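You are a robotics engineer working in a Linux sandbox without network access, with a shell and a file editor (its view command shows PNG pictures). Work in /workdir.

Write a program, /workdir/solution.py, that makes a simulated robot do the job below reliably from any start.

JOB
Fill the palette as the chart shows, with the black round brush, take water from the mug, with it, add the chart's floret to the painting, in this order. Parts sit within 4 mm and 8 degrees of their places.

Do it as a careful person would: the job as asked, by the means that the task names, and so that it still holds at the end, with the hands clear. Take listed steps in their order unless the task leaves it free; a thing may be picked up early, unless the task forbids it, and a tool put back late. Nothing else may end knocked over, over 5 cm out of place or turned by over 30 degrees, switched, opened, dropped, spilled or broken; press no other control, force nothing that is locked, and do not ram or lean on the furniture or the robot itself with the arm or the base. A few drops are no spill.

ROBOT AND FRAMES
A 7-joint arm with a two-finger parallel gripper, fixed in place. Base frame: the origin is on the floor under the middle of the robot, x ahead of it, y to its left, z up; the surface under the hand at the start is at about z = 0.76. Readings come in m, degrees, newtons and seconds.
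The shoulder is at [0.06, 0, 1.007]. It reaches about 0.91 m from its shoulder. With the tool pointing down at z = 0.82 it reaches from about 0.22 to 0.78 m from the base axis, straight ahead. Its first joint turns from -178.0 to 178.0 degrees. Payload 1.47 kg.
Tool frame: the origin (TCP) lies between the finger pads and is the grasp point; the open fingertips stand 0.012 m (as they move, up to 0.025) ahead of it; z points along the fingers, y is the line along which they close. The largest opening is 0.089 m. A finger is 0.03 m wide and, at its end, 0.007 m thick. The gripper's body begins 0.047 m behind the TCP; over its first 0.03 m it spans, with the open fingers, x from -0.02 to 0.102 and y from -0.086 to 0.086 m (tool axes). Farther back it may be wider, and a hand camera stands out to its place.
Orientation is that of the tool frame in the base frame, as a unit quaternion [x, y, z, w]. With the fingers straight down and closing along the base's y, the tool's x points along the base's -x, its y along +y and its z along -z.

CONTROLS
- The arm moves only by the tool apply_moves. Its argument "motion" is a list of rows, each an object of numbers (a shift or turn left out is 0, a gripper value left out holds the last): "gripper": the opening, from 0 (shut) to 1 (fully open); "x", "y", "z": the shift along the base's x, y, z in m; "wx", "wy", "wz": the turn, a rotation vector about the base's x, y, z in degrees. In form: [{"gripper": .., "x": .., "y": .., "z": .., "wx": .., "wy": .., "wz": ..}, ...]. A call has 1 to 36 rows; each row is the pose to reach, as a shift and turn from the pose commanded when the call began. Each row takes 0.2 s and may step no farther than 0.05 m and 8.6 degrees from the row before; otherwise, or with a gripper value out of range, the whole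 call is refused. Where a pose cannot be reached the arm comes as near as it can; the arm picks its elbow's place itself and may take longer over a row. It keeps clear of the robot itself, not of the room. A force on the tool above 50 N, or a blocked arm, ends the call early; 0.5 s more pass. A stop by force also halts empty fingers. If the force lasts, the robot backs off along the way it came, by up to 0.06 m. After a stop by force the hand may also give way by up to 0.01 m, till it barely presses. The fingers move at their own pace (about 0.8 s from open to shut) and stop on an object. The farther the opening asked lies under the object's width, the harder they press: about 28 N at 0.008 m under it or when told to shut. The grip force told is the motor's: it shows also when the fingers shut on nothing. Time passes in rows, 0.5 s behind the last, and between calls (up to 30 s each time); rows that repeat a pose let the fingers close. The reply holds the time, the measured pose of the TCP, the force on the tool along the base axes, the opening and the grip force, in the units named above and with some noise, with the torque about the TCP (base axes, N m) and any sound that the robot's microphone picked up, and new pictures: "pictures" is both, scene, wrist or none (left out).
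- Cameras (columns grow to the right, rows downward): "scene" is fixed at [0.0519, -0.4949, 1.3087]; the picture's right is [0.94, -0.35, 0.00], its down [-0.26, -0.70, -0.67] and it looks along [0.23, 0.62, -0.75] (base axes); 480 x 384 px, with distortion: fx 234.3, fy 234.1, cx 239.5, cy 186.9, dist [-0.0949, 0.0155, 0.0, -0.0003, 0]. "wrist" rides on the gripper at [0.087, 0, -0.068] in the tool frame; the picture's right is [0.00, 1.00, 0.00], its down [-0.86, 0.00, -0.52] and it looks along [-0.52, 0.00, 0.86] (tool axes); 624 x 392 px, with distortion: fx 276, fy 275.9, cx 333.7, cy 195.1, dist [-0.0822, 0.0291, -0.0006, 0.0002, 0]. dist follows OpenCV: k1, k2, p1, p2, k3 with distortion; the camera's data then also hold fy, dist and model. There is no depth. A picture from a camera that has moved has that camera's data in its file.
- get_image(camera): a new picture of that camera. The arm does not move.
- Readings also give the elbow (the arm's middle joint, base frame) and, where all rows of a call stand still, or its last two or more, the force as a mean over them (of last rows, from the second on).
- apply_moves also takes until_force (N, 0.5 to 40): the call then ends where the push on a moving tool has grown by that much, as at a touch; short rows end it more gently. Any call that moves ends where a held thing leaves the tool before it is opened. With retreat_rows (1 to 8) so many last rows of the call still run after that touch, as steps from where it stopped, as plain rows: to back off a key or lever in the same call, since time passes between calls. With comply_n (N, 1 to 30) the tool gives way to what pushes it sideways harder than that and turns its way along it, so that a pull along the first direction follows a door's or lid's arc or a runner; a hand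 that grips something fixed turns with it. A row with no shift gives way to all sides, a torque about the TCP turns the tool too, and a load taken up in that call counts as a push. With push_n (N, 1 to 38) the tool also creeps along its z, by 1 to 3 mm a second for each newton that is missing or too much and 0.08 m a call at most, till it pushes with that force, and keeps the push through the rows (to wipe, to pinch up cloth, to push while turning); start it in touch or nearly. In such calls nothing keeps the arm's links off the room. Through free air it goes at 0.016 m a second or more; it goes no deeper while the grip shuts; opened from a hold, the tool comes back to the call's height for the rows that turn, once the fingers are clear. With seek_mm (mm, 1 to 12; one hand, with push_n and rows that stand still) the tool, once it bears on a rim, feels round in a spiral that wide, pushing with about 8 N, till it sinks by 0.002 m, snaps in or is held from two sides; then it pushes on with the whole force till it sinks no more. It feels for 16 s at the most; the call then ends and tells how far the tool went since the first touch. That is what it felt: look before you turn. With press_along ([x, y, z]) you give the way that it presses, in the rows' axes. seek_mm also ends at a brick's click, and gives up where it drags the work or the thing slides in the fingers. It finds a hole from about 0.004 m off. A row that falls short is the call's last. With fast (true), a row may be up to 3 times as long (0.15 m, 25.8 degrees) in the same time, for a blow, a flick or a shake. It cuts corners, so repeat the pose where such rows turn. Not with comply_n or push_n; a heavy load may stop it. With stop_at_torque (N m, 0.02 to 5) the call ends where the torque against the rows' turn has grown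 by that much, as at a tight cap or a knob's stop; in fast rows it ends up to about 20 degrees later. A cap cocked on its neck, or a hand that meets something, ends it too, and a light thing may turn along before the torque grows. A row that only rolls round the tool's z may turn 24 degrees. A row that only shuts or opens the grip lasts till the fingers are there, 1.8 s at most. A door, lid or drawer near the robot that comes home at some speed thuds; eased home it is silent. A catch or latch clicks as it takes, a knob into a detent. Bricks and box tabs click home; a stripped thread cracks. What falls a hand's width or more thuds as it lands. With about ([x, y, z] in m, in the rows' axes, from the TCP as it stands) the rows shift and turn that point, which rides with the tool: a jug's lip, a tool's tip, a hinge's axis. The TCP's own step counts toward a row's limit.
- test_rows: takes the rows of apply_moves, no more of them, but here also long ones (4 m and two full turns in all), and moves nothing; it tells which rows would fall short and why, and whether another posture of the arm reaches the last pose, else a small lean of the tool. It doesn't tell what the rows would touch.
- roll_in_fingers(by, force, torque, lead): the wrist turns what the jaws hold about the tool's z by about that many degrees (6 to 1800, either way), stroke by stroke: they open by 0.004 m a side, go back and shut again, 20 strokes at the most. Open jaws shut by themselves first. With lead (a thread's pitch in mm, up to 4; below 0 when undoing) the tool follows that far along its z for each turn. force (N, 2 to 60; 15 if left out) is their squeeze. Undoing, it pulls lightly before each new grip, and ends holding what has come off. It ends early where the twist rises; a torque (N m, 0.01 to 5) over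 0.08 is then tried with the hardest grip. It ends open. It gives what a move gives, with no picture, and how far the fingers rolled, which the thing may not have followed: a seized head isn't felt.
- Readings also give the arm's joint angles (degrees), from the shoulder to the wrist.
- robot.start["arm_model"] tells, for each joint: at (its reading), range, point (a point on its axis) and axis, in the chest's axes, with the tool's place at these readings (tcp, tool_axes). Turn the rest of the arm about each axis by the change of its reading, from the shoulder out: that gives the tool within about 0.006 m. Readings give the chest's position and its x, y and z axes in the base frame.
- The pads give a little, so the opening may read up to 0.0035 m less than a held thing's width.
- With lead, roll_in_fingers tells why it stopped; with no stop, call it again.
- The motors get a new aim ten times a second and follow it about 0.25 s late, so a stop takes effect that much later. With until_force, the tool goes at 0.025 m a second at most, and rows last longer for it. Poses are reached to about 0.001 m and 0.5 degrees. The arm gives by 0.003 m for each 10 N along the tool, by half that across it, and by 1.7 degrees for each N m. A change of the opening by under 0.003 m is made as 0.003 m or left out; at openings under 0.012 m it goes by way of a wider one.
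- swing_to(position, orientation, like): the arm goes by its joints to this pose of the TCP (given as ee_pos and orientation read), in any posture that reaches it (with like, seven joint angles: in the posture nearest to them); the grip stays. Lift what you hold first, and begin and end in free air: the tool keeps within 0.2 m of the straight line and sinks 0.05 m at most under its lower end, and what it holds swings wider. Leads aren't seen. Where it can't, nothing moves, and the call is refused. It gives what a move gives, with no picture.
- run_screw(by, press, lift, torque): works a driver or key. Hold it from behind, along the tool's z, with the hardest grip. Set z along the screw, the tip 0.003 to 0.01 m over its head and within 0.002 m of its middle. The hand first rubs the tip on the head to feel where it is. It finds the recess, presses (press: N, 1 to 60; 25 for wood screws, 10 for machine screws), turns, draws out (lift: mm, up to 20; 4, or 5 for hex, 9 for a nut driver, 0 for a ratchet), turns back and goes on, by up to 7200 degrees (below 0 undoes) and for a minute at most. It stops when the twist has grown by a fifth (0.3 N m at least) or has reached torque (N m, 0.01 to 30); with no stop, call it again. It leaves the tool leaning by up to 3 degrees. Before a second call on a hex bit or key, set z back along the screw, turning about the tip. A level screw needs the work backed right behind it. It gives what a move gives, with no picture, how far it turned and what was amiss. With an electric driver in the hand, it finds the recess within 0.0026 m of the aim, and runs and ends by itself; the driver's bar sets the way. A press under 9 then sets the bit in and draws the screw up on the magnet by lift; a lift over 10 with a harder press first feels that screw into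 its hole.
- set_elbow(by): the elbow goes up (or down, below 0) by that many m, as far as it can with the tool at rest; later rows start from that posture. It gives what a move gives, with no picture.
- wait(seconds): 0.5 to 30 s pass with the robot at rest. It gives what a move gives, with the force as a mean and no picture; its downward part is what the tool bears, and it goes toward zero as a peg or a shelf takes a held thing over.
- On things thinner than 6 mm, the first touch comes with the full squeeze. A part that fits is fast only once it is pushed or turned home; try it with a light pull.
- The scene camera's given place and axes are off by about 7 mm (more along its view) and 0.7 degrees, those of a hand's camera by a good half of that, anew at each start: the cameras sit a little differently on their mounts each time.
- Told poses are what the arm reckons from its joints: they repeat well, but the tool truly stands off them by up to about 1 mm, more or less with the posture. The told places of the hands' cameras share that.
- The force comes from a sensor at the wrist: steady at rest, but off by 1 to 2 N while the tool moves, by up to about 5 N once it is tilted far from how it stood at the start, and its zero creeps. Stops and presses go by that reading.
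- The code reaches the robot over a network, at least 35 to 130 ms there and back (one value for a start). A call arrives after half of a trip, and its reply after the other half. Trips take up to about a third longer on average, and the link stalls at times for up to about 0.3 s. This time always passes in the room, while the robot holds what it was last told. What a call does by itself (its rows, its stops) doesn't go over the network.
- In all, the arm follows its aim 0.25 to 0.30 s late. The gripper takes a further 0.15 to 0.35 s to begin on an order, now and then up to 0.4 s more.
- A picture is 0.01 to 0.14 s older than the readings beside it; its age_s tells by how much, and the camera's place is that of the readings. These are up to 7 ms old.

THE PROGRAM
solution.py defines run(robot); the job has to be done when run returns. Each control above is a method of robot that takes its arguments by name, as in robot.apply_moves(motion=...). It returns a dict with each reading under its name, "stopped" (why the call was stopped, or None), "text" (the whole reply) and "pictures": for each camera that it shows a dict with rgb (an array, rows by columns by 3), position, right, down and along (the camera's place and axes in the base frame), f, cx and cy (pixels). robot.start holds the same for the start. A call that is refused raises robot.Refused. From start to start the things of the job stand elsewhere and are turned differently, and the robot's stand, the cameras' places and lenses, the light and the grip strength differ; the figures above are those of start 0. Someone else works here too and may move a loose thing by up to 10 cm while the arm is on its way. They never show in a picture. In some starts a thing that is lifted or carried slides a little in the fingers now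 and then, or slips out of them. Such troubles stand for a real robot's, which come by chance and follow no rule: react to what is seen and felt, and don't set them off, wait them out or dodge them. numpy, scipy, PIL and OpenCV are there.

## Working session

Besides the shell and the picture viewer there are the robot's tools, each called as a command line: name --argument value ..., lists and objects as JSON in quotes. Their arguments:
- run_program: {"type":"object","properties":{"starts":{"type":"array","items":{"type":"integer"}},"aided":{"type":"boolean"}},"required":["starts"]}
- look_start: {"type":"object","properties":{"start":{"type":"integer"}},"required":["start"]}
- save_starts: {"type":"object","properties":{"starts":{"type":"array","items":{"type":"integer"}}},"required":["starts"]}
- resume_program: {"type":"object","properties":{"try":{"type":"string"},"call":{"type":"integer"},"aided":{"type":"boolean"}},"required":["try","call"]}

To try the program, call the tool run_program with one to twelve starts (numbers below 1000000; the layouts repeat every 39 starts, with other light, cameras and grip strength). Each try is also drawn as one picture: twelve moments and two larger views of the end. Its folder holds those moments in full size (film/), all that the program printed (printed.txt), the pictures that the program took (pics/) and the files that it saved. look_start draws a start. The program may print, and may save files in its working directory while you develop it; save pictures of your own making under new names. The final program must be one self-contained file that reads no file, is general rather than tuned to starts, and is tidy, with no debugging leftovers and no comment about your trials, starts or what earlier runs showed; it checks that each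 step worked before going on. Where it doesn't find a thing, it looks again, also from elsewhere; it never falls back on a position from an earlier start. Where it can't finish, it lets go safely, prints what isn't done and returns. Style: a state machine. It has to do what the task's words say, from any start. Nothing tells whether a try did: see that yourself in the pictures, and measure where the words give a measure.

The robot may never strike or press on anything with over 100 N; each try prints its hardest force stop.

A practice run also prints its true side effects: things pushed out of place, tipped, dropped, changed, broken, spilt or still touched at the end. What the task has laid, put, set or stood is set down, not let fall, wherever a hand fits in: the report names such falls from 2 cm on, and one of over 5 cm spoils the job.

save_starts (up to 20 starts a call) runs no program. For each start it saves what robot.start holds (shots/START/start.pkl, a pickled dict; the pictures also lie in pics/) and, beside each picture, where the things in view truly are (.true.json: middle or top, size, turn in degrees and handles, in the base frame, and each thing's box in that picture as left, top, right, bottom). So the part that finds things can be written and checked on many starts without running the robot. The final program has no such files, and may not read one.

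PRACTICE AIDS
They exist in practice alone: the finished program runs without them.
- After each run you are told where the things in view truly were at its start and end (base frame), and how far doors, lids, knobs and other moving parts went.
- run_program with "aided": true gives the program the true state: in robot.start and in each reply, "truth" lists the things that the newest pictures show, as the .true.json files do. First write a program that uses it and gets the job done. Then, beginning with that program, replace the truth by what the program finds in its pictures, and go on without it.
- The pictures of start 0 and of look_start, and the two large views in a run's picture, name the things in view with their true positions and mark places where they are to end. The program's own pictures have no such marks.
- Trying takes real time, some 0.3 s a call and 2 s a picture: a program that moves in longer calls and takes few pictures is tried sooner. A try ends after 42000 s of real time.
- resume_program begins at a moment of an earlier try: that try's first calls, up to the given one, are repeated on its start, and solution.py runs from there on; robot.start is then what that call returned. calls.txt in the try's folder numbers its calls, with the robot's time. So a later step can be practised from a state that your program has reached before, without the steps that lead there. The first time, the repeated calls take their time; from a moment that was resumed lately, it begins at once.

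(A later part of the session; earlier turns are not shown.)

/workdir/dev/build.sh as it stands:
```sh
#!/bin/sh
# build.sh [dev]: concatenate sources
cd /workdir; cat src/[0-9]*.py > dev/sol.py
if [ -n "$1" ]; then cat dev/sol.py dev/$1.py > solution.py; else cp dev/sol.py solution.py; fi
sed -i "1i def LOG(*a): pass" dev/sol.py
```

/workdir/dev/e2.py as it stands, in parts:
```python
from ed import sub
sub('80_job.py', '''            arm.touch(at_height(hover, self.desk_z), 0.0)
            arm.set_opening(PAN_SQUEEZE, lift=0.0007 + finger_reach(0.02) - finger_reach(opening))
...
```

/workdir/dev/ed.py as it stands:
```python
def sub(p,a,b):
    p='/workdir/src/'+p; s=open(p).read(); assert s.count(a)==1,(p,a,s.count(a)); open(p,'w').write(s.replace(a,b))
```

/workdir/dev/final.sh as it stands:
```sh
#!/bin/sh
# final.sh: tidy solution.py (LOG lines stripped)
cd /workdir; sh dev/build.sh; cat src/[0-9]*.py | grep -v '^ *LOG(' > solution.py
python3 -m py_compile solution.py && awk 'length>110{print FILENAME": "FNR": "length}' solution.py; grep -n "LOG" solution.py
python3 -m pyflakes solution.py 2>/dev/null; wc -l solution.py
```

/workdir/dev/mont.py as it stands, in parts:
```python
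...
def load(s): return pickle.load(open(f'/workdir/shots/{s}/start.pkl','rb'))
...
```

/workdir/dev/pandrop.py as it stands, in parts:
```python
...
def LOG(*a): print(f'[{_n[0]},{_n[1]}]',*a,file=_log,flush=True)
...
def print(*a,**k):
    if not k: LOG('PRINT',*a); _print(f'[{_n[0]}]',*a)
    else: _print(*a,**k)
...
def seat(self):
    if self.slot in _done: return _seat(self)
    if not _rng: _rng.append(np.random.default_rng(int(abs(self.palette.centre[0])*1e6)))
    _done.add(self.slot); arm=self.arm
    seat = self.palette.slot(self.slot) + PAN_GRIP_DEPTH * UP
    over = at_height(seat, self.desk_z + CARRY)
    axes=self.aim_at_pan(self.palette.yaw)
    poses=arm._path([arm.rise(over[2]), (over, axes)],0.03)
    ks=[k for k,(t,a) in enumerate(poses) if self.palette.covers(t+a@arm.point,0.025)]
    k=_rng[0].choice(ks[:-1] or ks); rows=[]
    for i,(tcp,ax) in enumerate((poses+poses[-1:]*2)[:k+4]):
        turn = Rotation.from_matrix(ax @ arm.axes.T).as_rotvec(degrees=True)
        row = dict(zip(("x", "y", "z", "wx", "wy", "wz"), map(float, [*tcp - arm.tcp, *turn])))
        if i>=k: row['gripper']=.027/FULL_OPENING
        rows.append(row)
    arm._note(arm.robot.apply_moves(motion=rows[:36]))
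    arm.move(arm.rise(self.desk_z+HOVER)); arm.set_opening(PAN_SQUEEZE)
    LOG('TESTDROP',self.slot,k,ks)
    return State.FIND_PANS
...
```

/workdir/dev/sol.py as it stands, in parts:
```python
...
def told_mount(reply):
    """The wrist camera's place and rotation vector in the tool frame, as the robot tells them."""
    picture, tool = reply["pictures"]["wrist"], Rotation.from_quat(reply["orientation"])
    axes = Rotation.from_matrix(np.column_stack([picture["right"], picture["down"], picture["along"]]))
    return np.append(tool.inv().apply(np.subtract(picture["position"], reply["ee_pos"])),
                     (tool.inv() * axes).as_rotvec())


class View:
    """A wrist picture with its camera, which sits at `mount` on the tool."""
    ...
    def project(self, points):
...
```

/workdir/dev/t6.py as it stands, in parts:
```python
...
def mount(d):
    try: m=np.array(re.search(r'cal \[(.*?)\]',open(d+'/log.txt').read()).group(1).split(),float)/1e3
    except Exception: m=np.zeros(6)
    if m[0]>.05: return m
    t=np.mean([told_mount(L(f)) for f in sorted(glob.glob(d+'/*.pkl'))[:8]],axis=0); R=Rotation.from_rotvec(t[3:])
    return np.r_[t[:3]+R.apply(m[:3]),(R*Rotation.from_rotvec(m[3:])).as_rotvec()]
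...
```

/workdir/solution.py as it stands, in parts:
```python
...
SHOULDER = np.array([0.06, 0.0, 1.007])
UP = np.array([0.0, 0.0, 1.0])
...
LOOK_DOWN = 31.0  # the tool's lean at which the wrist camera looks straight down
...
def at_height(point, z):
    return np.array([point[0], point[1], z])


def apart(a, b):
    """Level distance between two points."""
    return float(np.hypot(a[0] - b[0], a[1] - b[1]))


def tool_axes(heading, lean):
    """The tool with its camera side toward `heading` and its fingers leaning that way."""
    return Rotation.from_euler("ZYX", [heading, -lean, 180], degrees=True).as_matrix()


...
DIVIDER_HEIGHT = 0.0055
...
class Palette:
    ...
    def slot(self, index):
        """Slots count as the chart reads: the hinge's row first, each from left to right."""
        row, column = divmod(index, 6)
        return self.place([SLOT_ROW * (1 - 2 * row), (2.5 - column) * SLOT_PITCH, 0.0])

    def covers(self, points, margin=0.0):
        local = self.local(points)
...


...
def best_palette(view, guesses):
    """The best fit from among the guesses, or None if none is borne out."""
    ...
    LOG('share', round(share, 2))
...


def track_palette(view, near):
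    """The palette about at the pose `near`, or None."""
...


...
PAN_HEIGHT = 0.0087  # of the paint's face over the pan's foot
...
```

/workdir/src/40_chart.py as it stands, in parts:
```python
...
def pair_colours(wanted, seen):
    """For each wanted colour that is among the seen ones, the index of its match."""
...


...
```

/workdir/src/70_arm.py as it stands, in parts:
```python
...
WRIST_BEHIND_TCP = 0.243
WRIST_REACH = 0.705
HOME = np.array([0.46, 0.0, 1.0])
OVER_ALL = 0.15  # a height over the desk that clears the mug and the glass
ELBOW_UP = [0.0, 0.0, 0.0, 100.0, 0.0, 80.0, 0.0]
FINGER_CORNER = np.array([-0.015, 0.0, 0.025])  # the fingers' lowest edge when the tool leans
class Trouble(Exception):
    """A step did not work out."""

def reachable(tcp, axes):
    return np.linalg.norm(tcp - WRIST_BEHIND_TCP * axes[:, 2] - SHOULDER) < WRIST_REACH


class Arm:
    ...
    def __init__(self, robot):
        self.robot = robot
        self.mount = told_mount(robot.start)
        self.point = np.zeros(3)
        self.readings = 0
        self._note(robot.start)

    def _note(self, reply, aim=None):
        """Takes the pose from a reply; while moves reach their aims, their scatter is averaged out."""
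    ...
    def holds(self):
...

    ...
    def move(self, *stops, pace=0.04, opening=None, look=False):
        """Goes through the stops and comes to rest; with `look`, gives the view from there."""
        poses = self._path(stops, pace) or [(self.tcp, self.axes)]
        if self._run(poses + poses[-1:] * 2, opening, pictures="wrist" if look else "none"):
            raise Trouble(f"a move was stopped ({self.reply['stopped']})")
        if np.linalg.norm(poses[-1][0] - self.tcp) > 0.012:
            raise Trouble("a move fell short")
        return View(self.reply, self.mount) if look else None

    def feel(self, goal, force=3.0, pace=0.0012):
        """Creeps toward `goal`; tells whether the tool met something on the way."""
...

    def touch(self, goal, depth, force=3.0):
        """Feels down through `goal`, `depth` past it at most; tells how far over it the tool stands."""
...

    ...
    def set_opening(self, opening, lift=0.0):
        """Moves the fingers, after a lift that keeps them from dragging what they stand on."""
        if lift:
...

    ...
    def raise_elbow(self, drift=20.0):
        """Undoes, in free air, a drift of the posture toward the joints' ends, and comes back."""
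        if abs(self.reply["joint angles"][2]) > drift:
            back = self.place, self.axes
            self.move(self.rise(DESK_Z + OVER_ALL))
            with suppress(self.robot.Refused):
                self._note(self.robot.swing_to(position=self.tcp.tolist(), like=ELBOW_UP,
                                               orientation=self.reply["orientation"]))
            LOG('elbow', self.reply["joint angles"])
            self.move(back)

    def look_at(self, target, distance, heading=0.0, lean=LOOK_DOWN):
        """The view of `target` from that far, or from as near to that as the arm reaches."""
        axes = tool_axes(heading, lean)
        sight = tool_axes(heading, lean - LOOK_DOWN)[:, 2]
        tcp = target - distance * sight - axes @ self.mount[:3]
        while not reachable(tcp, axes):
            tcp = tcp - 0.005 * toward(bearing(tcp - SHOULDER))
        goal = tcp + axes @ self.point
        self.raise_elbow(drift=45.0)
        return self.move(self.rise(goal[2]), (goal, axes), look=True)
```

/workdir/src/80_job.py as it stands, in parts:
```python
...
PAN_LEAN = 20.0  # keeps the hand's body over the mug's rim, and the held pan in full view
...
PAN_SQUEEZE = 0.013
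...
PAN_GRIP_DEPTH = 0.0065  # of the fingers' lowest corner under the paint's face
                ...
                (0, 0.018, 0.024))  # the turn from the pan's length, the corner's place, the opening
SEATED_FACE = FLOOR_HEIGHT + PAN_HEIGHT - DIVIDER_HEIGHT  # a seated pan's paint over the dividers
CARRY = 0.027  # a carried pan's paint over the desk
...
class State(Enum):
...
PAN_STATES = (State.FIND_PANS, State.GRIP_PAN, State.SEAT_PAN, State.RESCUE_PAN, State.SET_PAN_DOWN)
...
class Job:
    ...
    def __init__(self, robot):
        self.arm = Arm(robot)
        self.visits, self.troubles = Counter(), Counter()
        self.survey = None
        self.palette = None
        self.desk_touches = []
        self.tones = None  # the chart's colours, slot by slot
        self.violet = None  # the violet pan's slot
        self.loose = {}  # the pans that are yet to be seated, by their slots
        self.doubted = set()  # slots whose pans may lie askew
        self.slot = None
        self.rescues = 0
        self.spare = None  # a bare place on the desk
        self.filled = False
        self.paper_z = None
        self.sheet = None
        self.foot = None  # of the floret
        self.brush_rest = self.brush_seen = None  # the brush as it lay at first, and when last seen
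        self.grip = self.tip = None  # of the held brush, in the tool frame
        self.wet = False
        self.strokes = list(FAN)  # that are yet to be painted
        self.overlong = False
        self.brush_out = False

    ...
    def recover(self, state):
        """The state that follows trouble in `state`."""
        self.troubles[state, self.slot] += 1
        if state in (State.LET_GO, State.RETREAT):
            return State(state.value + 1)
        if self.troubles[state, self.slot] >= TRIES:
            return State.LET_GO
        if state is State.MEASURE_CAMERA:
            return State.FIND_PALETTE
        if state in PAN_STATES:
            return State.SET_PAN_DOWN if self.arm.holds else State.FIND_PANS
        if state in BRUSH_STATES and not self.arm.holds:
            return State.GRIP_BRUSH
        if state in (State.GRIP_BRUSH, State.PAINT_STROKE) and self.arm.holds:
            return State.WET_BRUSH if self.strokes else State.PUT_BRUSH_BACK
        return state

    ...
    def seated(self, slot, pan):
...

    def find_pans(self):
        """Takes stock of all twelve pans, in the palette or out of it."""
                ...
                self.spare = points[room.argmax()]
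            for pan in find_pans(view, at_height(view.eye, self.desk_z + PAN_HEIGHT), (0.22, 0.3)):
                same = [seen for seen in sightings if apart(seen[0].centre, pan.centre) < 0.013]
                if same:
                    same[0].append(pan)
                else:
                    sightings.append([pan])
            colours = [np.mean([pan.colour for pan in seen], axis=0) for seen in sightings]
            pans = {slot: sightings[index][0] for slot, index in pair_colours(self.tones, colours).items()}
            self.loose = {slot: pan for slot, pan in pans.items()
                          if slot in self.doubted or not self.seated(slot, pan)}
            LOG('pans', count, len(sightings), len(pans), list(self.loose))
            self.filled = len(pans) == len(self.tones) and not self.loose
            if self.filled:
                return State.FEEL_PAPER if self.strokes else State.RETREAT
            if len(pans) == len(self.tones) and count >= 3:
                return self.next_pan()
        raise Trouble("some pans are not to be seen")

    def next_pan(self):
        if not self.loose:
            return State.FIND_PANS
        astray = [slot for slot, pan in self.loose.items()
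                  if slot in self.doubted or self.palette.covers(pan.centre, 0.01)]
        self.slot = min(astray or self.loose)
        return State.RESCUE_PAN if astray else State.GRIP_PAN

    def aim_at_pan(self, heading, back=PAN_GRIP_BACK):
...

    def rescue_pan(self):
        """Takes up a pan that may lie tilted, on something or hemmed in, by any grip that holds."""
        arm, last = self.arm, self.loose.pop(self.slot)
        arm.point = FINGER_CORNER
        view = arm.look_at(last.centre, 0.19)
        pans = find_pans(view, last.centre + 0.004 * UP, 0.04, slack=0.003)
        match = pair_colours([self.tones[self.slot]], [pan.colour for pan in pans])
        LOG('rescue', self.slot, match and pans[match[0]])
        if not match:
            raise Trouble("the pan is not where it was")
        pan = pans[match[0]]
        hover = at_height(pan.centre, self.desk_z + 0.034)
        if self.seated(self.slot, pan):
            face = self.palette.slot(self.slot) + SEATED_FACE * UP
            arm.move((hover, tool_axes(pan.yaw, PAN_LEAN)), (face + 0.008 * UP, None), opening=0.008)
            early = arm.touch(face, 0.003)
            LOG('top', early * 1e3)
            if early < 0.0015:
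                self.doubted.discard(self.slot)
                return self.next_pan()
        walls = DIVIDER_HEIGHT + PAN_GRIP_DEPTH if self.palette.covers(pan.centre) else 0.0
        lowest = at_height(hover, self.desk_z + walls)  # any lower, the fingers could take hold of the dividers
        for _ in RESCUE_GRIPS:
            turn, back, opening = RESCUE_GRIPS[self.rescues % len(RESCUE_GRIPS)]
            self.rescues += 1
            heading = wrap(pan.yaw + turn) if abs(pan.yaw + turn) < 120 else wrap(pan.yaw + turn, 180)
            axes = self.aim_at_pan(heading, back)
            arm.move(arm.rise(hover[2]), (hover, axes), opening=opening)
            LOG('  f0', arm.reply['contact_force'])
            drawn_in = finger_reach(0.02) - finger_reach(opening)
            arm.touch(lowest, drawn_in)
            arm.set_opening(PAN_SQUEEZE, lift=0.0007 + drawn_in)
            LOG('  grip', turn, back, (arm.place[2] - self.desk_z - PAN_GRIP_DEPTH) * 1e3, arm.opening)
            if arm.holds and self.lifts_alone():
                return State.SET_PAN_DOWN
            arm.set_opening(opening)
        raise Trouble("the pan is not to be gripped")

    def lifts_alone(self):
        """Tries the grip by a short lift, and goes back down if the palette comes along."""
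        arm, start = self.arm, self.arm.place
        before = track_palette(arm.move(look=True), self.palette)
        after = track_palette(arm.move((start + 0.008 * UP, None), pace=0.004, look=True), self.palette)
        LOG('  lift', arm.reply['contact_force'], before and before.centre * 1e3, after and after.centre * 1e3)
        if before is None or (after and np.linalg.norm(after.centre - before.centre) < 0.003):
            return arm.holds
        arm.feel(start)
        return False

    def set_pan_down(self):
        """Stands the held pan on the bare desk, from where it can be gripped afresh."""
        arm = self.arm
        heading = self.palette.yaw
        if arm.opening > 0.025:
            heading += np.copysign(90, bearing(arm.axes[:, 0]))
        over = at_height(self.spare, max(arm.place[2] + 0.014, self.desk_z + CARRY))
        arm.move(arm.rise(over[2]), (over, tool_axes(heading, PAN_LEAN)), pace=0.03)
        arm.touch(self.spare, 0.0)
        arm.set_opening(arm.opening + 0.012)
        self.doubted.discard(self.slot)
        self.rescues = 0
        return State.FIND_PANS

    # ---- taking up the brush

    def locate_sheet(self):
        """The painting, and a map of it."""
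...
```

```bash
cd /workdir && sed -n 35,50p src/40_chart.py; cat > dev/e3.py <<'E'
from ed import sub
sub('70_arm.py', '''WRIST_REACH = 0.705
''', '''WRIST_REACH = 0.705
WRIST_CRAMPED = 0.255  # nearer to the shoulder, the elbow is at the end of its range
''')
sub('70_arm.py', '''def reachable(tcp, axes):
    return np.linalg.norm(tcp - WRIST_BEHIND_TCP * axes[:, 2] - SHOULDER) < WRIST_REACH
''', '''def wrist_span(tcp, axes):
    return np.linalg.norm(tcp - WRIST_BEHIND_TCP * axes[:, 2] - SHOULDER)


def reachable(tcp, axes):
    return wrist_span(tcp, axes) < WRIST_REACH
''')
sub('70_arm.py', '''        self.readings = 0
        self._note(robot.start)
''', '''        self.readings = 0
        self.fell_short = False
        self._note(robot.start)
''')
sub('70_arm.py', '''        if np.linalg.norm(poses[-1][0] - self.tcp) > 0.012:
            raise''', '''        self.fell_short = np.linalg.norm(poses[-1][0] - self.tcp) > 0.012
        if self.fell_short:
            raise''')
sub('70_arm.py', '''        if abs(self.reply["joint angles"][2]) > drift:''', '''        if self.fell_short or abs(self.reply["joint angles"][2]) > drift:''')
sub('70_arm.py', '''        """The view of `target` from that far, or from as near to that as the arm reaches."""
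        axes = tool_axes(heading, lean)
        sight = tool_axes(heading, lean - LOOK_DOWN)[:, 2]
        tcp = target - distance * sight - axes @ self.mount[:3]
''', '''        """The view of `target` from that far and with that lean, or as near to that as the arm gets."""
        for less in range(0, 32, 4):
            axes = tool_axes(heading, lean - less)
            sight = tool_axes(heading, lean - less - LOOK_DOWN)[:, 2]
            tcp = target - distance * sight - axes @ self.mount[:3]
            if wrist_span(tcp, axes) > WRIST_CRAMPED:
                break
''')
sub('80_job.py', '''SEATED_FACE =''', '''RESCUE_VIEWS = [(0.19, 0, LOOK_DOWN)] + [(0.26, heading, LOOK_DOWN - 45) for heading in range(-110, 111, 22)]
SEATED_FACE =''')
sub('80_job.py', '''        self.loose = {}  # the pans that are yet to be seated, by their slots
''', '''        self.pans = {}  # by their slots, as they were last counted
        self.loose = {}  # those of them that are yet to be seated
''')
sub('80_job.py', '''        self.rescues = 0
        self.spare = None''', '''        self.lost_at = None  # where the pan of that slot left the fingers
        self.rescues = 0
        self.paint_side = 1.0  # the way along the tool's y that a rescued pan was seen from
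        self.spare = None''')
sub('80_job.py', '''        if state in PAN_STATES:
''', '''        if state in (State.SEAT_PAN, State.SET_PAN_DOWN):
            self.lost_at = at_height(self.arm.place, self.desk_z + PAN_HEIGHT)
        if state in PAN_STATES:
''')
sub('80_job.py', '''            pans = {slot: sightings[index][0] for slot, index in pair_colours(self.tones, colours).items()}
            self.loose = {slot: pan for slot, pan in pans.items()
                          if slot in self.doubted or not self.seated(slot, pan)}
            LOG('pans', count, len(sightings), len(pans), list(self.loose))
            self.filled = len(pans) == len(self.tones) and not self.loose
            if self.filled:
                return State.FEEL_PAPER if self.strokes else State.RETREAT
            if len(pans) == len(self.tones) and count >= 3:
                return self.next_pan()
        raise Trouble("some pans are not to be seen")

    def next_pan(self):
        if not self.loose:
            return State.FIND_PANS
        astray = [slot for slot, pan in self.loose.items()
                  if slot in self.doubted or self.palette.covers(pan.centre, 0.01)]
        self.slot = min(astray or self.loose)
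        return State.RESCUE_PAN if astray else State.GRIP_PAN
''', '''            pairs = pair_colours(self.tones, colours)
            self.pans = {slot: sightings[index][0] for slot, index in pairs.items()}
            self.loose = {slot: pan for slot, pan in self.pans.items()
                          if slot in self.doubted or not self.seated(slot, pan)}
            LOG('pans', count, len(sightings), len(pairs), list(self.loose))
            self.filled = len(pairs) == len(self.tones) and not self.loose
            if self.filled:
                return State.FEEL_PAPER if self.strokes else State.RETREAT
            if count >= 3 and (len(pairs) == len(self.tones) or self.astray()):
                return self.next_pan()
        if self.lost_at is None or self.slot in self.pans:
            raise Trouble("some pans are not to be seen")
        return State.RESCUE_PAN

    def astray(self):
        """The slots whose pans may lie askew, or on top of others."""
        return [slot for slot, pan in self.loose.items()
                if slot in self.doubted or self.palette.covers(pan.centre, 0.01)]

    def next_pan(self):
        if not self.loose:
            return State.FIND_PANS
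        self.slot = min(self.astray() or self.loose)
        return State.RESCUE_PAN if self.astray() else State.GRIP_PAN
''')
sub('80_job.py', '''    def rescue_pan(self):
        """Takes up a pan that may lie tilted, on something or hemmed in, by any grip that holds."""
        arm, last = self.arm, self.loose.pop(self.slot)
        arm.point = FINGER_CORNER
        view = arm.look_at(last.centre, 0.19)
        pans = find_pans(view, last.centre + 0.004 * UP, 0.04, slack=0.003)
        match = pair_colours([self.tones[self.slot]], [pan.colour for pan in pans])
        LOG('rescue', self.slot, match and pans[match[0]])
        if not match:
            raise Trouble("the pan is not where it was")
        pan = pans[match[0]]
        hover = at_height(pan.centre, self.desk_z + 0.034)
        if self.seated(self.slot, pan):
            face = self.palette.slot(self.slot) + SEATED_FACE * UP
            arm.move((hover, tool_axes(pan.yaw, PAN_LEAN)), (face + 0.008 * UP, None), opening=0.008)
            early = arm.touch(face, 0.003)
            LOG('top', early * 1e3)
            if early < 0.0015:
                self.doubted.discard(self.slot)
                return self.next_pan()
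        walls = DIVIDER_HEIGHT + PAN_GRIP_DEPTH if self.palette.covers(pan.centre) else 0.0
        lowest = at_height(hover, self.desk_z + walls)  # any lower, the fingers could take hold of the dividers
''', '''    def sight_pan(self, near):
        """The present slot's pan about `near`, and the way to the camera if its paint shows only aslant."""
        others = [pan.centre for slot, pan in self.pans.items() if slot != self.slot]
        for distance, heading, lean in RESCUE_VIEWS:
            view = self.arm.look_at(near, distance, heading, lean)
            pans = [pan for pan in find_pans(view, near + 0.004 * UP, 0.08, slack=0.003)
                    if all(apart(pan.centre, other) > 0.009 for other in others)]
            match = pans and pair_colours([self.tones[self.slot]], [pan.colour for pan in pans])
            LOG('rescue', self.slot, heading, lean, len(pans), match and pans[match[0]])
            if match:
                return pans[match[0]], None if lean == LOOK_DOWN else view.eye - near
        raise Trouble("the pan is not where it was")

    def feels_seated(self):
        """Tells by a touch on its top whether the pan is right down in its slot."""
        face = self.palette.slot(self.slot) + SEATED_FACE * UP
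        self.arm.move((face + 0.025 * UP, tool_axes(self.palette.yaw, PAN_LEAN)), (face + 0.008 * UP, None),
                      opening=0.008)
        return self.arm.touch(face, 0.003) < 0.0015

    def rescue_pan(self):
        """Takes up a pan that may lie tilted, on its side or on something, by any grip that holds."""
        arm, last = self.arm, self.loose.pop(self.slot, None)
        arm.point = FINGER_CORNER
        self.lost_at = last.centre if last else self.lost_at
        pan, facing = self.sight_pan(self.lost_at)
        if facing is None and self.seated(self.slot, pan) and self.feels_seated():
            self.doubted.discard(self.slot)
            return self.next_pan()
        hover = at_height(pan.centre, self.desk_z + 0.036)
        walls = DIVIDER_HEIGHT + PAN_GRIP_DEPTH if self.palette.covers(pan.centre) else 0.0
        lowest = at_height(hover, self.desk_z + walls)  # any lower, the fingers could clasp the dividers
''')
sub('80_job.py', '''            LOG('  f0', arm.reply['contact_force'])
''', '')
sub('80_job.py', '''            arm.set_opening(PAN_SQUEEZE, lift=0.0007 + drawn_in)
''', '''            arm.set_opening(PAN_SQUEEZE if facing is None else 0.0, lift=0.0007 + drawn_in)
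''')
sub('80_job.py', '''            if arm.holds and self.lifts_alone():
''', '''            if arm.holds and self.lifts_alone():
                on_side = facing is not None and arm.opening < PAN_SQUEEZE
                self.paint_side = np.sign(facing @ axes[:, 1]) if on_side else 0
''')
sub('80_job.py', '''        self.paint_side = 1.0  # the way along the tool's y that a rescued pan was seen from
''', '''        self.paint_side = 0  # the way along the tool's y that the paint faces, if a pan is held on its side
''')
sub('80_job.py', '''        before = track_palette(arm.move(look=True), self.palette)
        after = track_palette(arm.move((start + 0.008 * UP, None), pace=0.004, look=True), self.palette)
        LOG('  lift', arm.reply['contact_force'], before and before.centre * 1e3, after and after.centre * 1e3)
''', '''        before = best_palette(arm.move(look=True), [self.palette])
        view = arm.move((start + 0.008 * UP, None), pace=0.004, look=True)
        after = before and best_palette(view, [before])
        LOG('  lift', arm.reply['contact_force'], before and before.centre * 1e3, after and after.centre * 1e3)
''')
sub('80_job.py', '''        arm.set_opening(arm.opening + 0.012)
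        self.doubted.discard(self.slot)
        self.rescues = 0
''', '''        arm.set_opening(arm.opening + 0.012)
        if self.paint_side:  # a finger high against its paint tips it onto its back
            high = at_height(self.spare, self.desk_z + 0.012 + PAN_GRIP_DEPTH)
            arm.move((high, None), opening=0.04)
            arm.feel(high - 0.03 * self.paint_side * arm.axes[:, 1], pace=0.003)
        self.doubted.discard(self.slot)
        self.lost_at, self.rescues, self.paint_side = self.spare + PAN_HEIGHT * UP, 0, 0
''')
E
python3 dev/e3.py
python3 - <<'E'
s=open('/workdir/dev/pandrop.py').read()
s=s.replace("k=_rng[0].choice(ks[:-1] or ks); rows=[]","k=_rng[0].choice(ks[:-1] or ks); rows=[]\n    if self.slot%2==0: k=min(k for k,(t,a) in enumerate(poses) if self.palette.covers(t+a@arm.point,0.008))")
open('/workdir/dev/pandrop.py','w').write(s)
E
sh dev/build.sh pandrop; python3 -m py_compile solution.py
```

```text
            drop = (spots[lower] - spots[upper]) / (np.ptp(spots[upper, 0]) / 5)
            if abs(drop - [0, 1.45]).max() < 0.55:
                down = np.tile(pixels[lower] - pixels[upper], (2, 1))
                middles = pixels[np.concatenate([upper, lower])]
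                tone = blur(tone, 0.04 * np.linalg.norm(down[0]))
                return read_at(tone, middles - 0.16 * down), read_at(tone, middles + 0.23 * down)
    return None


def colour_gaps(wanted, seen):
    """How far each seen colour is from each wanted one, allowing for the grey veil of gloss."""
    veils = np.linspace(-0.004, 0.04, 23)[:, None, None]
    veiled = colour_features(np.maximum(np.asarray(wanted) ** 2.2 + veils, 0) ** (1 / 2.2))
    return np.linalg.norm(veiled[:, :, None] - colour_features(seen).reshape(-1, 3), axis=3).min(axis=0)
```

run_program --starts '[108,1,5,12]' --aided true

```text
start 108: the program ran to its end; ended at 424 s after 193 calls; force stops 0; side effects: none; picture: runs/031_start108/film.png
truly, at the start (base frame, m): lemon yellow paint pan middle [0.512, 0.164, 0.764], turned -80.0 degrees; yellow ochre paint pan middle [0.523, -0.219, 0.764], turned -85.0 degrees; orange paint pan middle [0.473, -0.23, 0.764], turned -86.0 degrees; scarlet paint pan middle [0.602, 0.208, 0.764], turned -86.0 degrees; rose paint pan middle [0.524, -0.151, 0.764], turned -97.0 degrees; violet paint pan middle [0.594, 0.154, 0.764], turned -94.0 degrees; ultramarine paint pan middle [0.57, -0.223, 0.764], turned -87.0 degrees; turquoise paint pan middle [0.437, 0.207, 0.764], turned -95.0 degrees; sap green paint pan middle [0.578, -0.167, 0.764], turned -100.0 degrees; burnt sienna paint pan middle [0.451, 0.161, 0.764], turned -76.0 degrees; blue grey paint pan middle [0.526, 0.2, 0.764], turned -89.0 degrees; lamp black paint pan middle [0.477, -0.18, 0.764], turned -97.0 degrees; black round brush middle [0.705, -0.056, 0.774], turned -57.0 degrees; marbled mug middle [0.722, -0.247, 0.812], turned -91.0 degrees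; begun flower painting middle [0.749, -0.003, 0.769], its own corners [[0.678, 0.075, 0.769], [0.651, -0.041, 0.769], [0.821, -0.081, 0.769], [0.848, 0.035, 0.769]], 100% lying open; folding palette middle [0.524, 0.003, 0.766], turned -101.0 degrees
truly, at the end (base frame, m): lemon yellow paint pan middle [0.562, 0.096, 0.766], turned -102.0 degrees; yellow ochre paint pan middle [0.541, -0.013, 0.771], turned 15.0 degrees; orange paint pan middle [0.473, -0.23, 0.764], turned -86.0 degrees; scarlet paint pan middle [0.602, 0.208, 0.764], turned -86.0 degrees; rose paint pan middle [0.524, -0.151, 0.764], turned -97.0 degrees; violet paint pan middle [0.594, 0.154, 0.764], turned -94.0 degrees; ultramarine paint pan middle [0.57, -0.223, 0.764], turned -87.0 degrees; turquoise paint pan middle [0.437, 0.207, 0.764], turned -95.0 degrees; sap green paint pan middle [0.578, -0.167, 0.764], turned -100.0 degrees; burnt sienna paint pan middle [0.451, 0.161, 0.764], turned -76.0 degrees; blue grey paint pan middle [0.526, 0.2, 0.764], turned -89.0 degrees; lamp black paint pan middle [0.477, -0.18, 0.764], turned -97.0 degrees; black round brush middle [0.705, -0.056, 0.774], turned -58.0 degrees; marbled mug middle [0.722, -0.247, 0.812], turned -91.0 degrees; begun flower painting middle [0.749, -0.003, 0.769], its own corners [[0.678, 0.075, 0.769], [0.651, -0.041, 0.769], [0.821, -0.081, 0.769], [0.848, 0.035, 0.769]], 100% lying open; folding palette middle [0.524, 0.006, 0.766], turned -101.0 degrees
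truly, parts that move: palette lid turns from 0 (shut) to 180 (open) degrees: 180 at the start, 180 to 180 on the way, 180 at the end
[42] RESCUE_PAN: the pan is not where it was
[44] FIND_PANS: a move was stopped (stopped in row 7: the arm was blocked (arm near the robot's body); the commanded pose is now the measured one)
[63] RESCUE_PAN: the pan is not where it was
[82] RESCUE_PAN: the pan is not where it was
[101] RESCUE_PAN: the pan is not where it was
[101] Not done: filling the palette, taking water from the mug, painting the floret.

start 1: the program ran to its end; ended at 753 s after 343 calls; force stops 0; side effects: none; picture: runs/031_start1/film.png
truly, at the start (base frame, m): lemon yellow paint pan middle [0.579, 0.175, 0.764], turned -90.0 degrees; yellow ochre paint pan middle [0.558, -0.224, 0.764], turned -112.0 degrees; orange paint pan middle [0.5, -0.247, 0.764], turned -119.0 degrees; scarlet paint pan middle [0.641, 0.211, 0.764], turned -95.0 degrees; rose paint pan middle [0.552, -0.165, 0.764], turned -89.0 degrees; violet paint pan middle [0.631, 0.171, 0.764], turned -89.0 degrees; ultramarine paint pan middle [0.619, -0.24, 0.764], turned -105.0 degrees; turquoise paint pan middle [0.478, 0.232, 0.764], turned -74.0 degrees; sap green paint pan middle [0.607, -0.16, 0.764], turned -92.0 degrees; burnt sienna paint pan middle [0.483, 0.181, 0.764], turned -95.0 degrees; blue grey paint pan middle [0.558, 0.218, 0.764], turned -99.0 degrees; lamp black paint pan middle [0.483, -0.163, 0.764], turned -84.0 degrees; black round brush middle [0.755, -0.056, 0.774], turned -57.0 degrees; marbled mug middle [0.765, -0.218, 0.812], turned -98.0 degrees; begun flower painting middle [0.799, -0.003, 0.769], its own corners [[0.728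, 0.075, 0.769], [0.701, -0.041, 0.769], [0.871, -0.081, 0.769], [0.898, 0.035, 0.769]], 100% lying open; eraser middle [0.58, 0.27, 0.766], turned -20.0 degrees
truly, at the end (base frame, m): lemon yellow paint pan middle [0.612, 0.096, 0.766], turned -101.0 degrees; yellow ochre paint pan middle [0.605, 0.058, 0.766], turned -100.0 degrees; orange paint pan middle [0.597, 0.02, 0.766], turned -100.0 degrees; scarlet paint pan middle [0.602, 0.035, 0.772], turned 64.0 degrees; rose paint pan middle [0.552, -0.165, 0.764], turned -89.0 degrees; violet paint pan middle [0.631, 0.171, 0.764], turned -89.0 degrees; ultramarine paint pan middle [0.619, -0.24, 0.764], turned -105.0 degrees; turquoise paint pan middle [0.478, 0.232, 0.764], turned -74.0 degrees; sap green paint pan middle [0.607, -0.16, 0.764], turned -92.0 degrees; burnt sienna paint pan middle [0.483, 0.181, 0.764], turned -95.0 degrees; blue grey paint pan middle [0.558, 0.218, 0.764], turned -99.0 degrees; lamp black paint pan middle [0.483, -0.163, 0.764], turned -84.0 degrees; black round brush middle [0.756, -0.056, 0.774], turned -57.0 degrees; marbled mug middle [0.765, -0.218, 0.812], turned -98.0 degrees; begun flower painting middle [0.799, -0.003, 0.769], its own corners [[0.728, 0.075, 0.769], [0.701, -0.041, 0.769], [0.871, -0.081, 0.769], [0.898, 0.035, 0.769]], 100% lying open; folding palette middle [0.575, 0.005, 0.766], turned -100.0 degrees
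truly, parts that move: palette lid turns from 0 (shut) to 180 (open) degrees: 180 at the start, 180 to 180 on the way, 180 at the end
[33] GRIP_PAN: the pan is not where it was
[80] RESCUE_PAN: the pan is not where it was
[99] RESCUE_PAN: the pan is not where it was
[118] RESCUE_PAN: the pan is not where it was
[137] RESCUE_PAN: the pan is not where it was
[137] Not done: filling the palette, taking water from the mug, painting the floret.

start 5: the program ran to its end; ended at 515 s after 244 calls; force stops 0; side effects: none; picture: runs/031_start5/film.png
truly, at the start (base frame, m): lemon yellow paint pan middle [0.505, 0.212, 0.764], turned -64.0 degrees; yellow ochre paint pan middle [0.523, -0.177, 0.764], turned -96.0 degrees; orange paint pan middle [0.438, -0.185, 0.764], turned -95.0 degrees; scarlet paint pan middle [0.563, 0.251, 0.764], turned -89.0 degrees; rose paint pan middle [0.513, -0.104, 0.764], turned -82.0 degrees; violet paint pan middle [0.571, 0.212, 0.764], turned -93.0 degrees; ultramarine paint pan middle [0.576, -0.164, 0.764], turned -92.0 degrees; turquoise paint pan middle [0.433, 0.285, 0.764], turned -88.0 degrees; sap green paint pan middle [0.566, -0.115, 0.764], turned -95.0 degrees; burnt sienna paint pan middle [0.455, 0.223, 0.764], turned -93.0 degrees; blue grey paint pan middle [0.491, 0.271, 0.764], turned -92.0 degrees; lamp black paint pan middle [0.426, -0.129, 0.764], turned -91.0 degrees; black round brush middle [0.705, -0.006, 0.774], turned -57.0 degrees; marbled mug middle [0.711, -0.168, 0.812], turned -93.0 degrees; begun flower painting middle [0.75, 0.047, 0.769], its own corners [[0.678, 0.125, 0.769], [0.651, 0.009, 0.769], [0.821, -0.031, 0.769], [0.848, 0.085, 0.769]], 100% lying open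; blotting cloth middle [0.538, -0.337, 0.763], its own corners [[0.446, -0.258, 0.763], [0.458, -0.425, 0.763], [0.625, -0.414, 0.766], [0.613, -0.248, 0.763]], 100% lying open
truly, at the end (base frame, m): lemon yellow paint pan middle [0.552, 0.144, 0.766], turned -99.0 degrees; orange paint pan middle [0.438, -0.185, 0.764], turned -95.0 degrees; scarlet paint pan middle [0.563, 0.251, 0.764], turned -89.0 degrees; rose paint pan middle [0.513, -0.104, 0.764], turned -82.0 degrees; violet paint pan middle [0.571, 0.212, 0.764], turned -93.0 degrees; turquoise paint pan middle [0.433, 0.285, 0.764], turned -88.0 degrees; burnt sienna paint pan middle [0.455, 0.223, 0.764], turned -93.0 degrees; blue grey paint pan middle [0.491, 0.271, 0.764], turned -92.0 degrees; lamp black paint pan middle [0.426, -0.129, 0.764], turned -91.0 degrees; black round brush middle [0.705, -0.006, 0.774], turned -59.0 degrees; marbled mug middle [0.711, -0.168, 0.812], turned -93.0 degrees; begun flower painting middle [0.75, 0.047, 0.769], its own corners [[0.678, 0.125, 0.769], [0.651, 0.009, 0.769], [0.821, -0.031, 0.769], [0.848, 0.085, 0.769]], 100% lying open; folding palette middle [0.518, 0.053, 0.766], turned -99.0 degrees; eraser middle [0.53, 0.32, 0.766], turned -20.0 degrees; graphite pencil middle [0.54, 0.395, 0.764], turned 4.0 degrees; palette lid middle [0.607, 0.038, 0.762], turned to 180.0 degrees (shut 0.0, open 180.0)
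truly, parts that move: palette lid turns from 0 (shut) to 180 (open) degrees: 180 at the start, 180 to 180 on the way, 180 at the end
[14] RESCUE_PAN: the pan is not to be gripped
[46] RESCUE_PAN: the pan is not where it was
[65] RESCUE_PAN: the pan is not where it was
[84] RESCUE_PAN: the pan is not where it was
[103] RESCUE_PAN: the pan is not where it was
[103] Not done: filling the palette, taking water from the mug, painting the floret.

start 12: the program ran to its end; ended at 179 s after 75 calls; force stops 0; side effects: none; picture: runs/031_start12/film.png
truly, at the start (base frame, m): lemon yellow paint pan middle [0.55, 0.226, 0.764], turned -81.0 degrees; yellow ochre paint pan middle [0.564, -0.167, 0.764], turned -88.0 degrees; orange paint pan middle [0.477, -0.18, 0.764], turned -63.0 degrees; scarlet paint pan middle [0.62, 0.271, 0.764], turned -94.0 degrees; rose paint pan middle [0.57, -0.123, 0.764], turned -89.0 degrees; violet paint pan middle [0.615, 0.233, 0.764], turned -102.0 degrees; ultramarine paint pan middle [0.641, -0.158, 0.764], turned -84.0 degrees; turquoise paint pan middle [0.491, 0.276, 0.764], turned -83.0 degrees; sap green paint pan middle [0.644, -0.115, 0.764], turned -95.0 degrees; burnt sienna paint pan middle [0.495, 0.208, 0.764], turned -92.0 degrees; blue grey paint pan middle [0.559, 0.265, 0.764], turned -92.0 degrees; lamp black paint pan middle [0.479, -0.125, 0.764], turned -112.0 degrees; black round brush middle [0.755, -0.006, 0.774], turned -57.0 degrees; marbled mug middle [0.791, -0.185, 0.812], turned -94.0 degrees; begun flower painting middle [0.799, 0.047, 0.769], its own corners [[0.728, 0.125, 0.769], [0.701, 0.01, 0.769], [0.871, -0.031, 0.769], [0.898, 0.085, 0.769]], 100% lying open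; blotting cloth middle [0.588, -0.337, 0.763], its own corners [[0.496, -0.258, 0.763], [0.509, -0.425, 0.763], [0.675, -0.414, 0.766], [0.663, -0.247, 0.763]], 100% lying open
truly, at the end (base frame, m): lemon yellow paint pan middle [0.595, 0.176, 0.769], turned 165.0 degrees; yellow ochre paint pan middle [0.564, -0.167, 0.764], turned -88.0 degrees; orange paint pan middle [0.477, -0.18, 0.764], turned -63.0 degrees; scarlet paint pan middle [0.62, 0.271, 0.764], turned -94.0 degrees; rose paint pan middle [0.57, -0.123, 0.764], turned -89.0 degrees; violet paint pan middle [0.615, 0.233, 0.764], turned -102.0 degrees; ultramarine paint pan middle [0.641, -0.158, 0.764], turned -84.0 degrees; turquoise paint pan middle [0.491, 0.276, 0.764], turned -83.0 degrees; sap green paint pan middle [0.644, -0.115, 0.764], turned -95.0 degrees; burnt sienna paint pan middle [0.495, 0.208, 0.764], turned -92.0 degrees; blue grey paint pan middle [0.559, 0.265, 0.764], turned -92.0 degrees; lamp black paint pan middle [0.479, -0.125, 0.764], turned -112.0 degrees; black round brush middle [0.755, -0.006, 0.774], turned -57.0 degrees; marbled mug middle [0.791, -0.185, 0.812], turned -94.0 degrees; begun flower painting middle [0.799, 0.047, 0.769], its own corners [[0.728, 0.125, 0.769], [0.701, 0.01, 0.769], [0.871, -0.031, 0.769], [0.898, 0.085, 0.769]], 100% lying open; blotting cloth middle [0.588, -0.337, 0.763], its own corners [[0.496, -0.258, 0.763], [0.509, -0.425, 0.763], [0.675, -0.414, 0.766], [0.663, -0.247, 0.763]], 100% lying open
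truly, parts that move: palette lid turns from 0 (shut) to 180 (open) degrees: 180 at the start, 180 to 180 on the way, 180 at the end
[17] FIND_PANS: some pans are not to be seen
[24] FIND_PANS: some pans are not to be seen
[31] FIND_PANS: some pans are not to be seen
[38] FIND_PANS: some pans are not to be seen
[38] Not done: filling the palette, taking water from the mug, painting the floret.
```

```bash
cd /workdir && for s in 108 1 5 12; do grep -E "TESTDROP" runs/031_start$s/log.txt | tail -1; done; python3 - <<'E'
import pickle,glob,sys,re,cv2,numpy as np
sys.path.insert(0,'dev'); import sol
T={108:[0.541,-0.013,0.771],1:[0.602,0.035,0.772],5:[0.55,0.05,.77],12:[0.595,0.176,0.769]}
rows=[]
for s,p in T.items():
    n=int(re.findall(r'\[(\d+),\d+\] TESTDROP',open(f'runs/031_start{s}/log.txt').read())[-1])
    ims=[]
    for k in range(n+1,n+8):
        o=pickle.load(open(glob.glob(f'runs/031_start{s}/{k:03d}_*.pkl')[0],'rb'))
        if s==5:
            for t in o.get('truth',[]):
                if 'ochre' in t['name']: p=t['middle']
        v=sol.View(o,sol.told_mount(o)); u=v.project(np.array(p))
        ims.append(cv2.resize(cv2.getRectSubPix(v.rgb.astype(np.uint8),(80,80),tuple(map(float,u)))[::-1,::-1,::-1],None,fx=3,fy=3,interpolation=cv2.INTER_CUBIC))
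    rows.append(np.hstack(ims)); print(s,p)
cv2.imwrite('v/a.png',np.vstack(rows))
E
```

```text
[23,81] TESTDROP 1 7 [3, 4, 5, 6, 7, 8, 9, 10]
[61,218] TESTDROP 3 6 [3, 4, 5, 6, 7, 8]
[27,110] TESTDROP 1 3 [3, 4, 5, 6, 7, 8, 9, 10]
[10,34] TESTDROP 0 3 [2, 3, 4]
108 [0.541, -0.013, 0.771]
1 [0.602, 0.035, 0.772]Traceback (most recent call last):
  File "<stdin>", line 12, in <module>
KeyError: 'middle'
```

View /workdir/v/a.png

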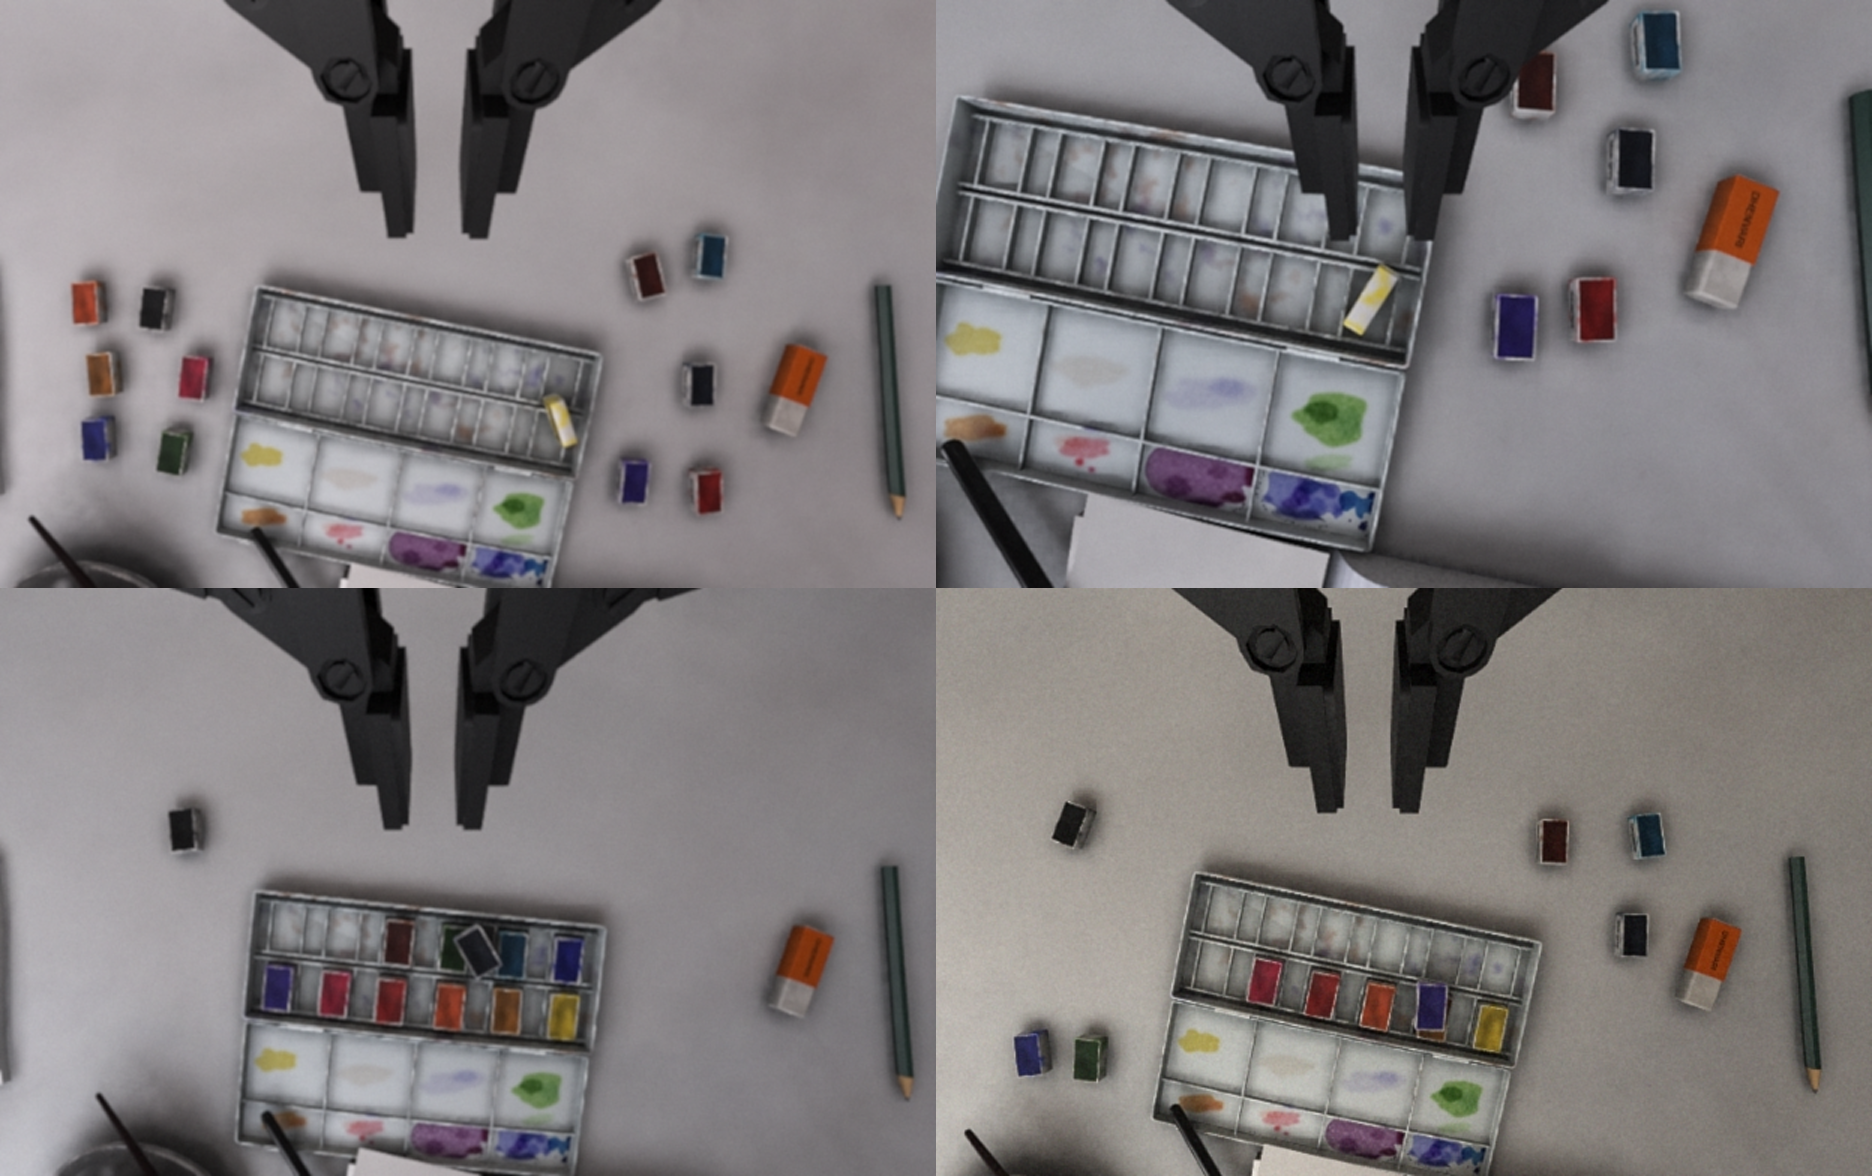

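```bash
cd /workdir; cat > dev/t27.py <<'E'
import pickle,glob,sys,re,cv2,numpy as np
import sol
T={108:'ochre',1:'scarlet',5:'ochre',12:'lemon'}
rows=[]
for s,name in T.items():
    n=int(re.findall(r'\[(\d+),\d+\] TESTDROP',open(f'runs/031_start{s}/log.txt').read())[-1])
    ims=[]; p=[.55,0,.77]
    for k in range(n+1,n+8):
        o=pickle.load(open(glob.glob(f'runs/031_start{s}/{k:03d}_*.pkl')[0],'rb'))
        for t in o.get('truth',[]):
            if name in t['name']:
                if k==n+1: print(t)
                p=[v for v in t.values() if isinstance(v,list) and len(v)==3][0]
        v=sol.View(o,sol.told_mount(o)); u=v.project(np.array(p))
        ims.append(cv2.resize(cv2.getRectSubPix(v.rgb.astype(np.uint8),(70,70),tuple(map(float,u)))[::-1,::-1,::-1],None,fx=2.5,fy=2.5,interpolation=cv2.INTER_CUBIC))
    rows.append(np.hstack(ims))
cv2.imwrite('v/c.png',np.vstack(rows))
E
python3 dev/t27.py
```

```text
{'name': 'yellow ochre paint pan', 'centre': [0.541, -0.013, 0.771], 'size': [0.019, 0.03, 0.009], 'yaw': 15.0, 'tilt': 90, 'foot_top_z': [0.762, 0.781]}
{'name': 'scarlet paint pan', 'centre': [0.602, 0.035, 0.772], 'size': [0.019, 0.03, 0.009], 'yaw': 64.0, 'tilt': 150, 'foot_top_z': [0.762, 0.783]}
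{'name': 'yellow ochre paint pan', 'centre': [0.53, -0.079, 0.764], 'size': [0.019, 0.03, 0.009], 'yaw': 81.0, 'tilt': 180, 'foot_top_z': [0.76, 0.769]}
{'name': 'lemon yellow paint pan', 'centre': [0.595, 0.176, 0.769], 'size': [0.019, 0.03, 0.009], 'yaw': 165.0, 'tilt': 90, 'foot_top_z': [0.76, 0.779]}
```

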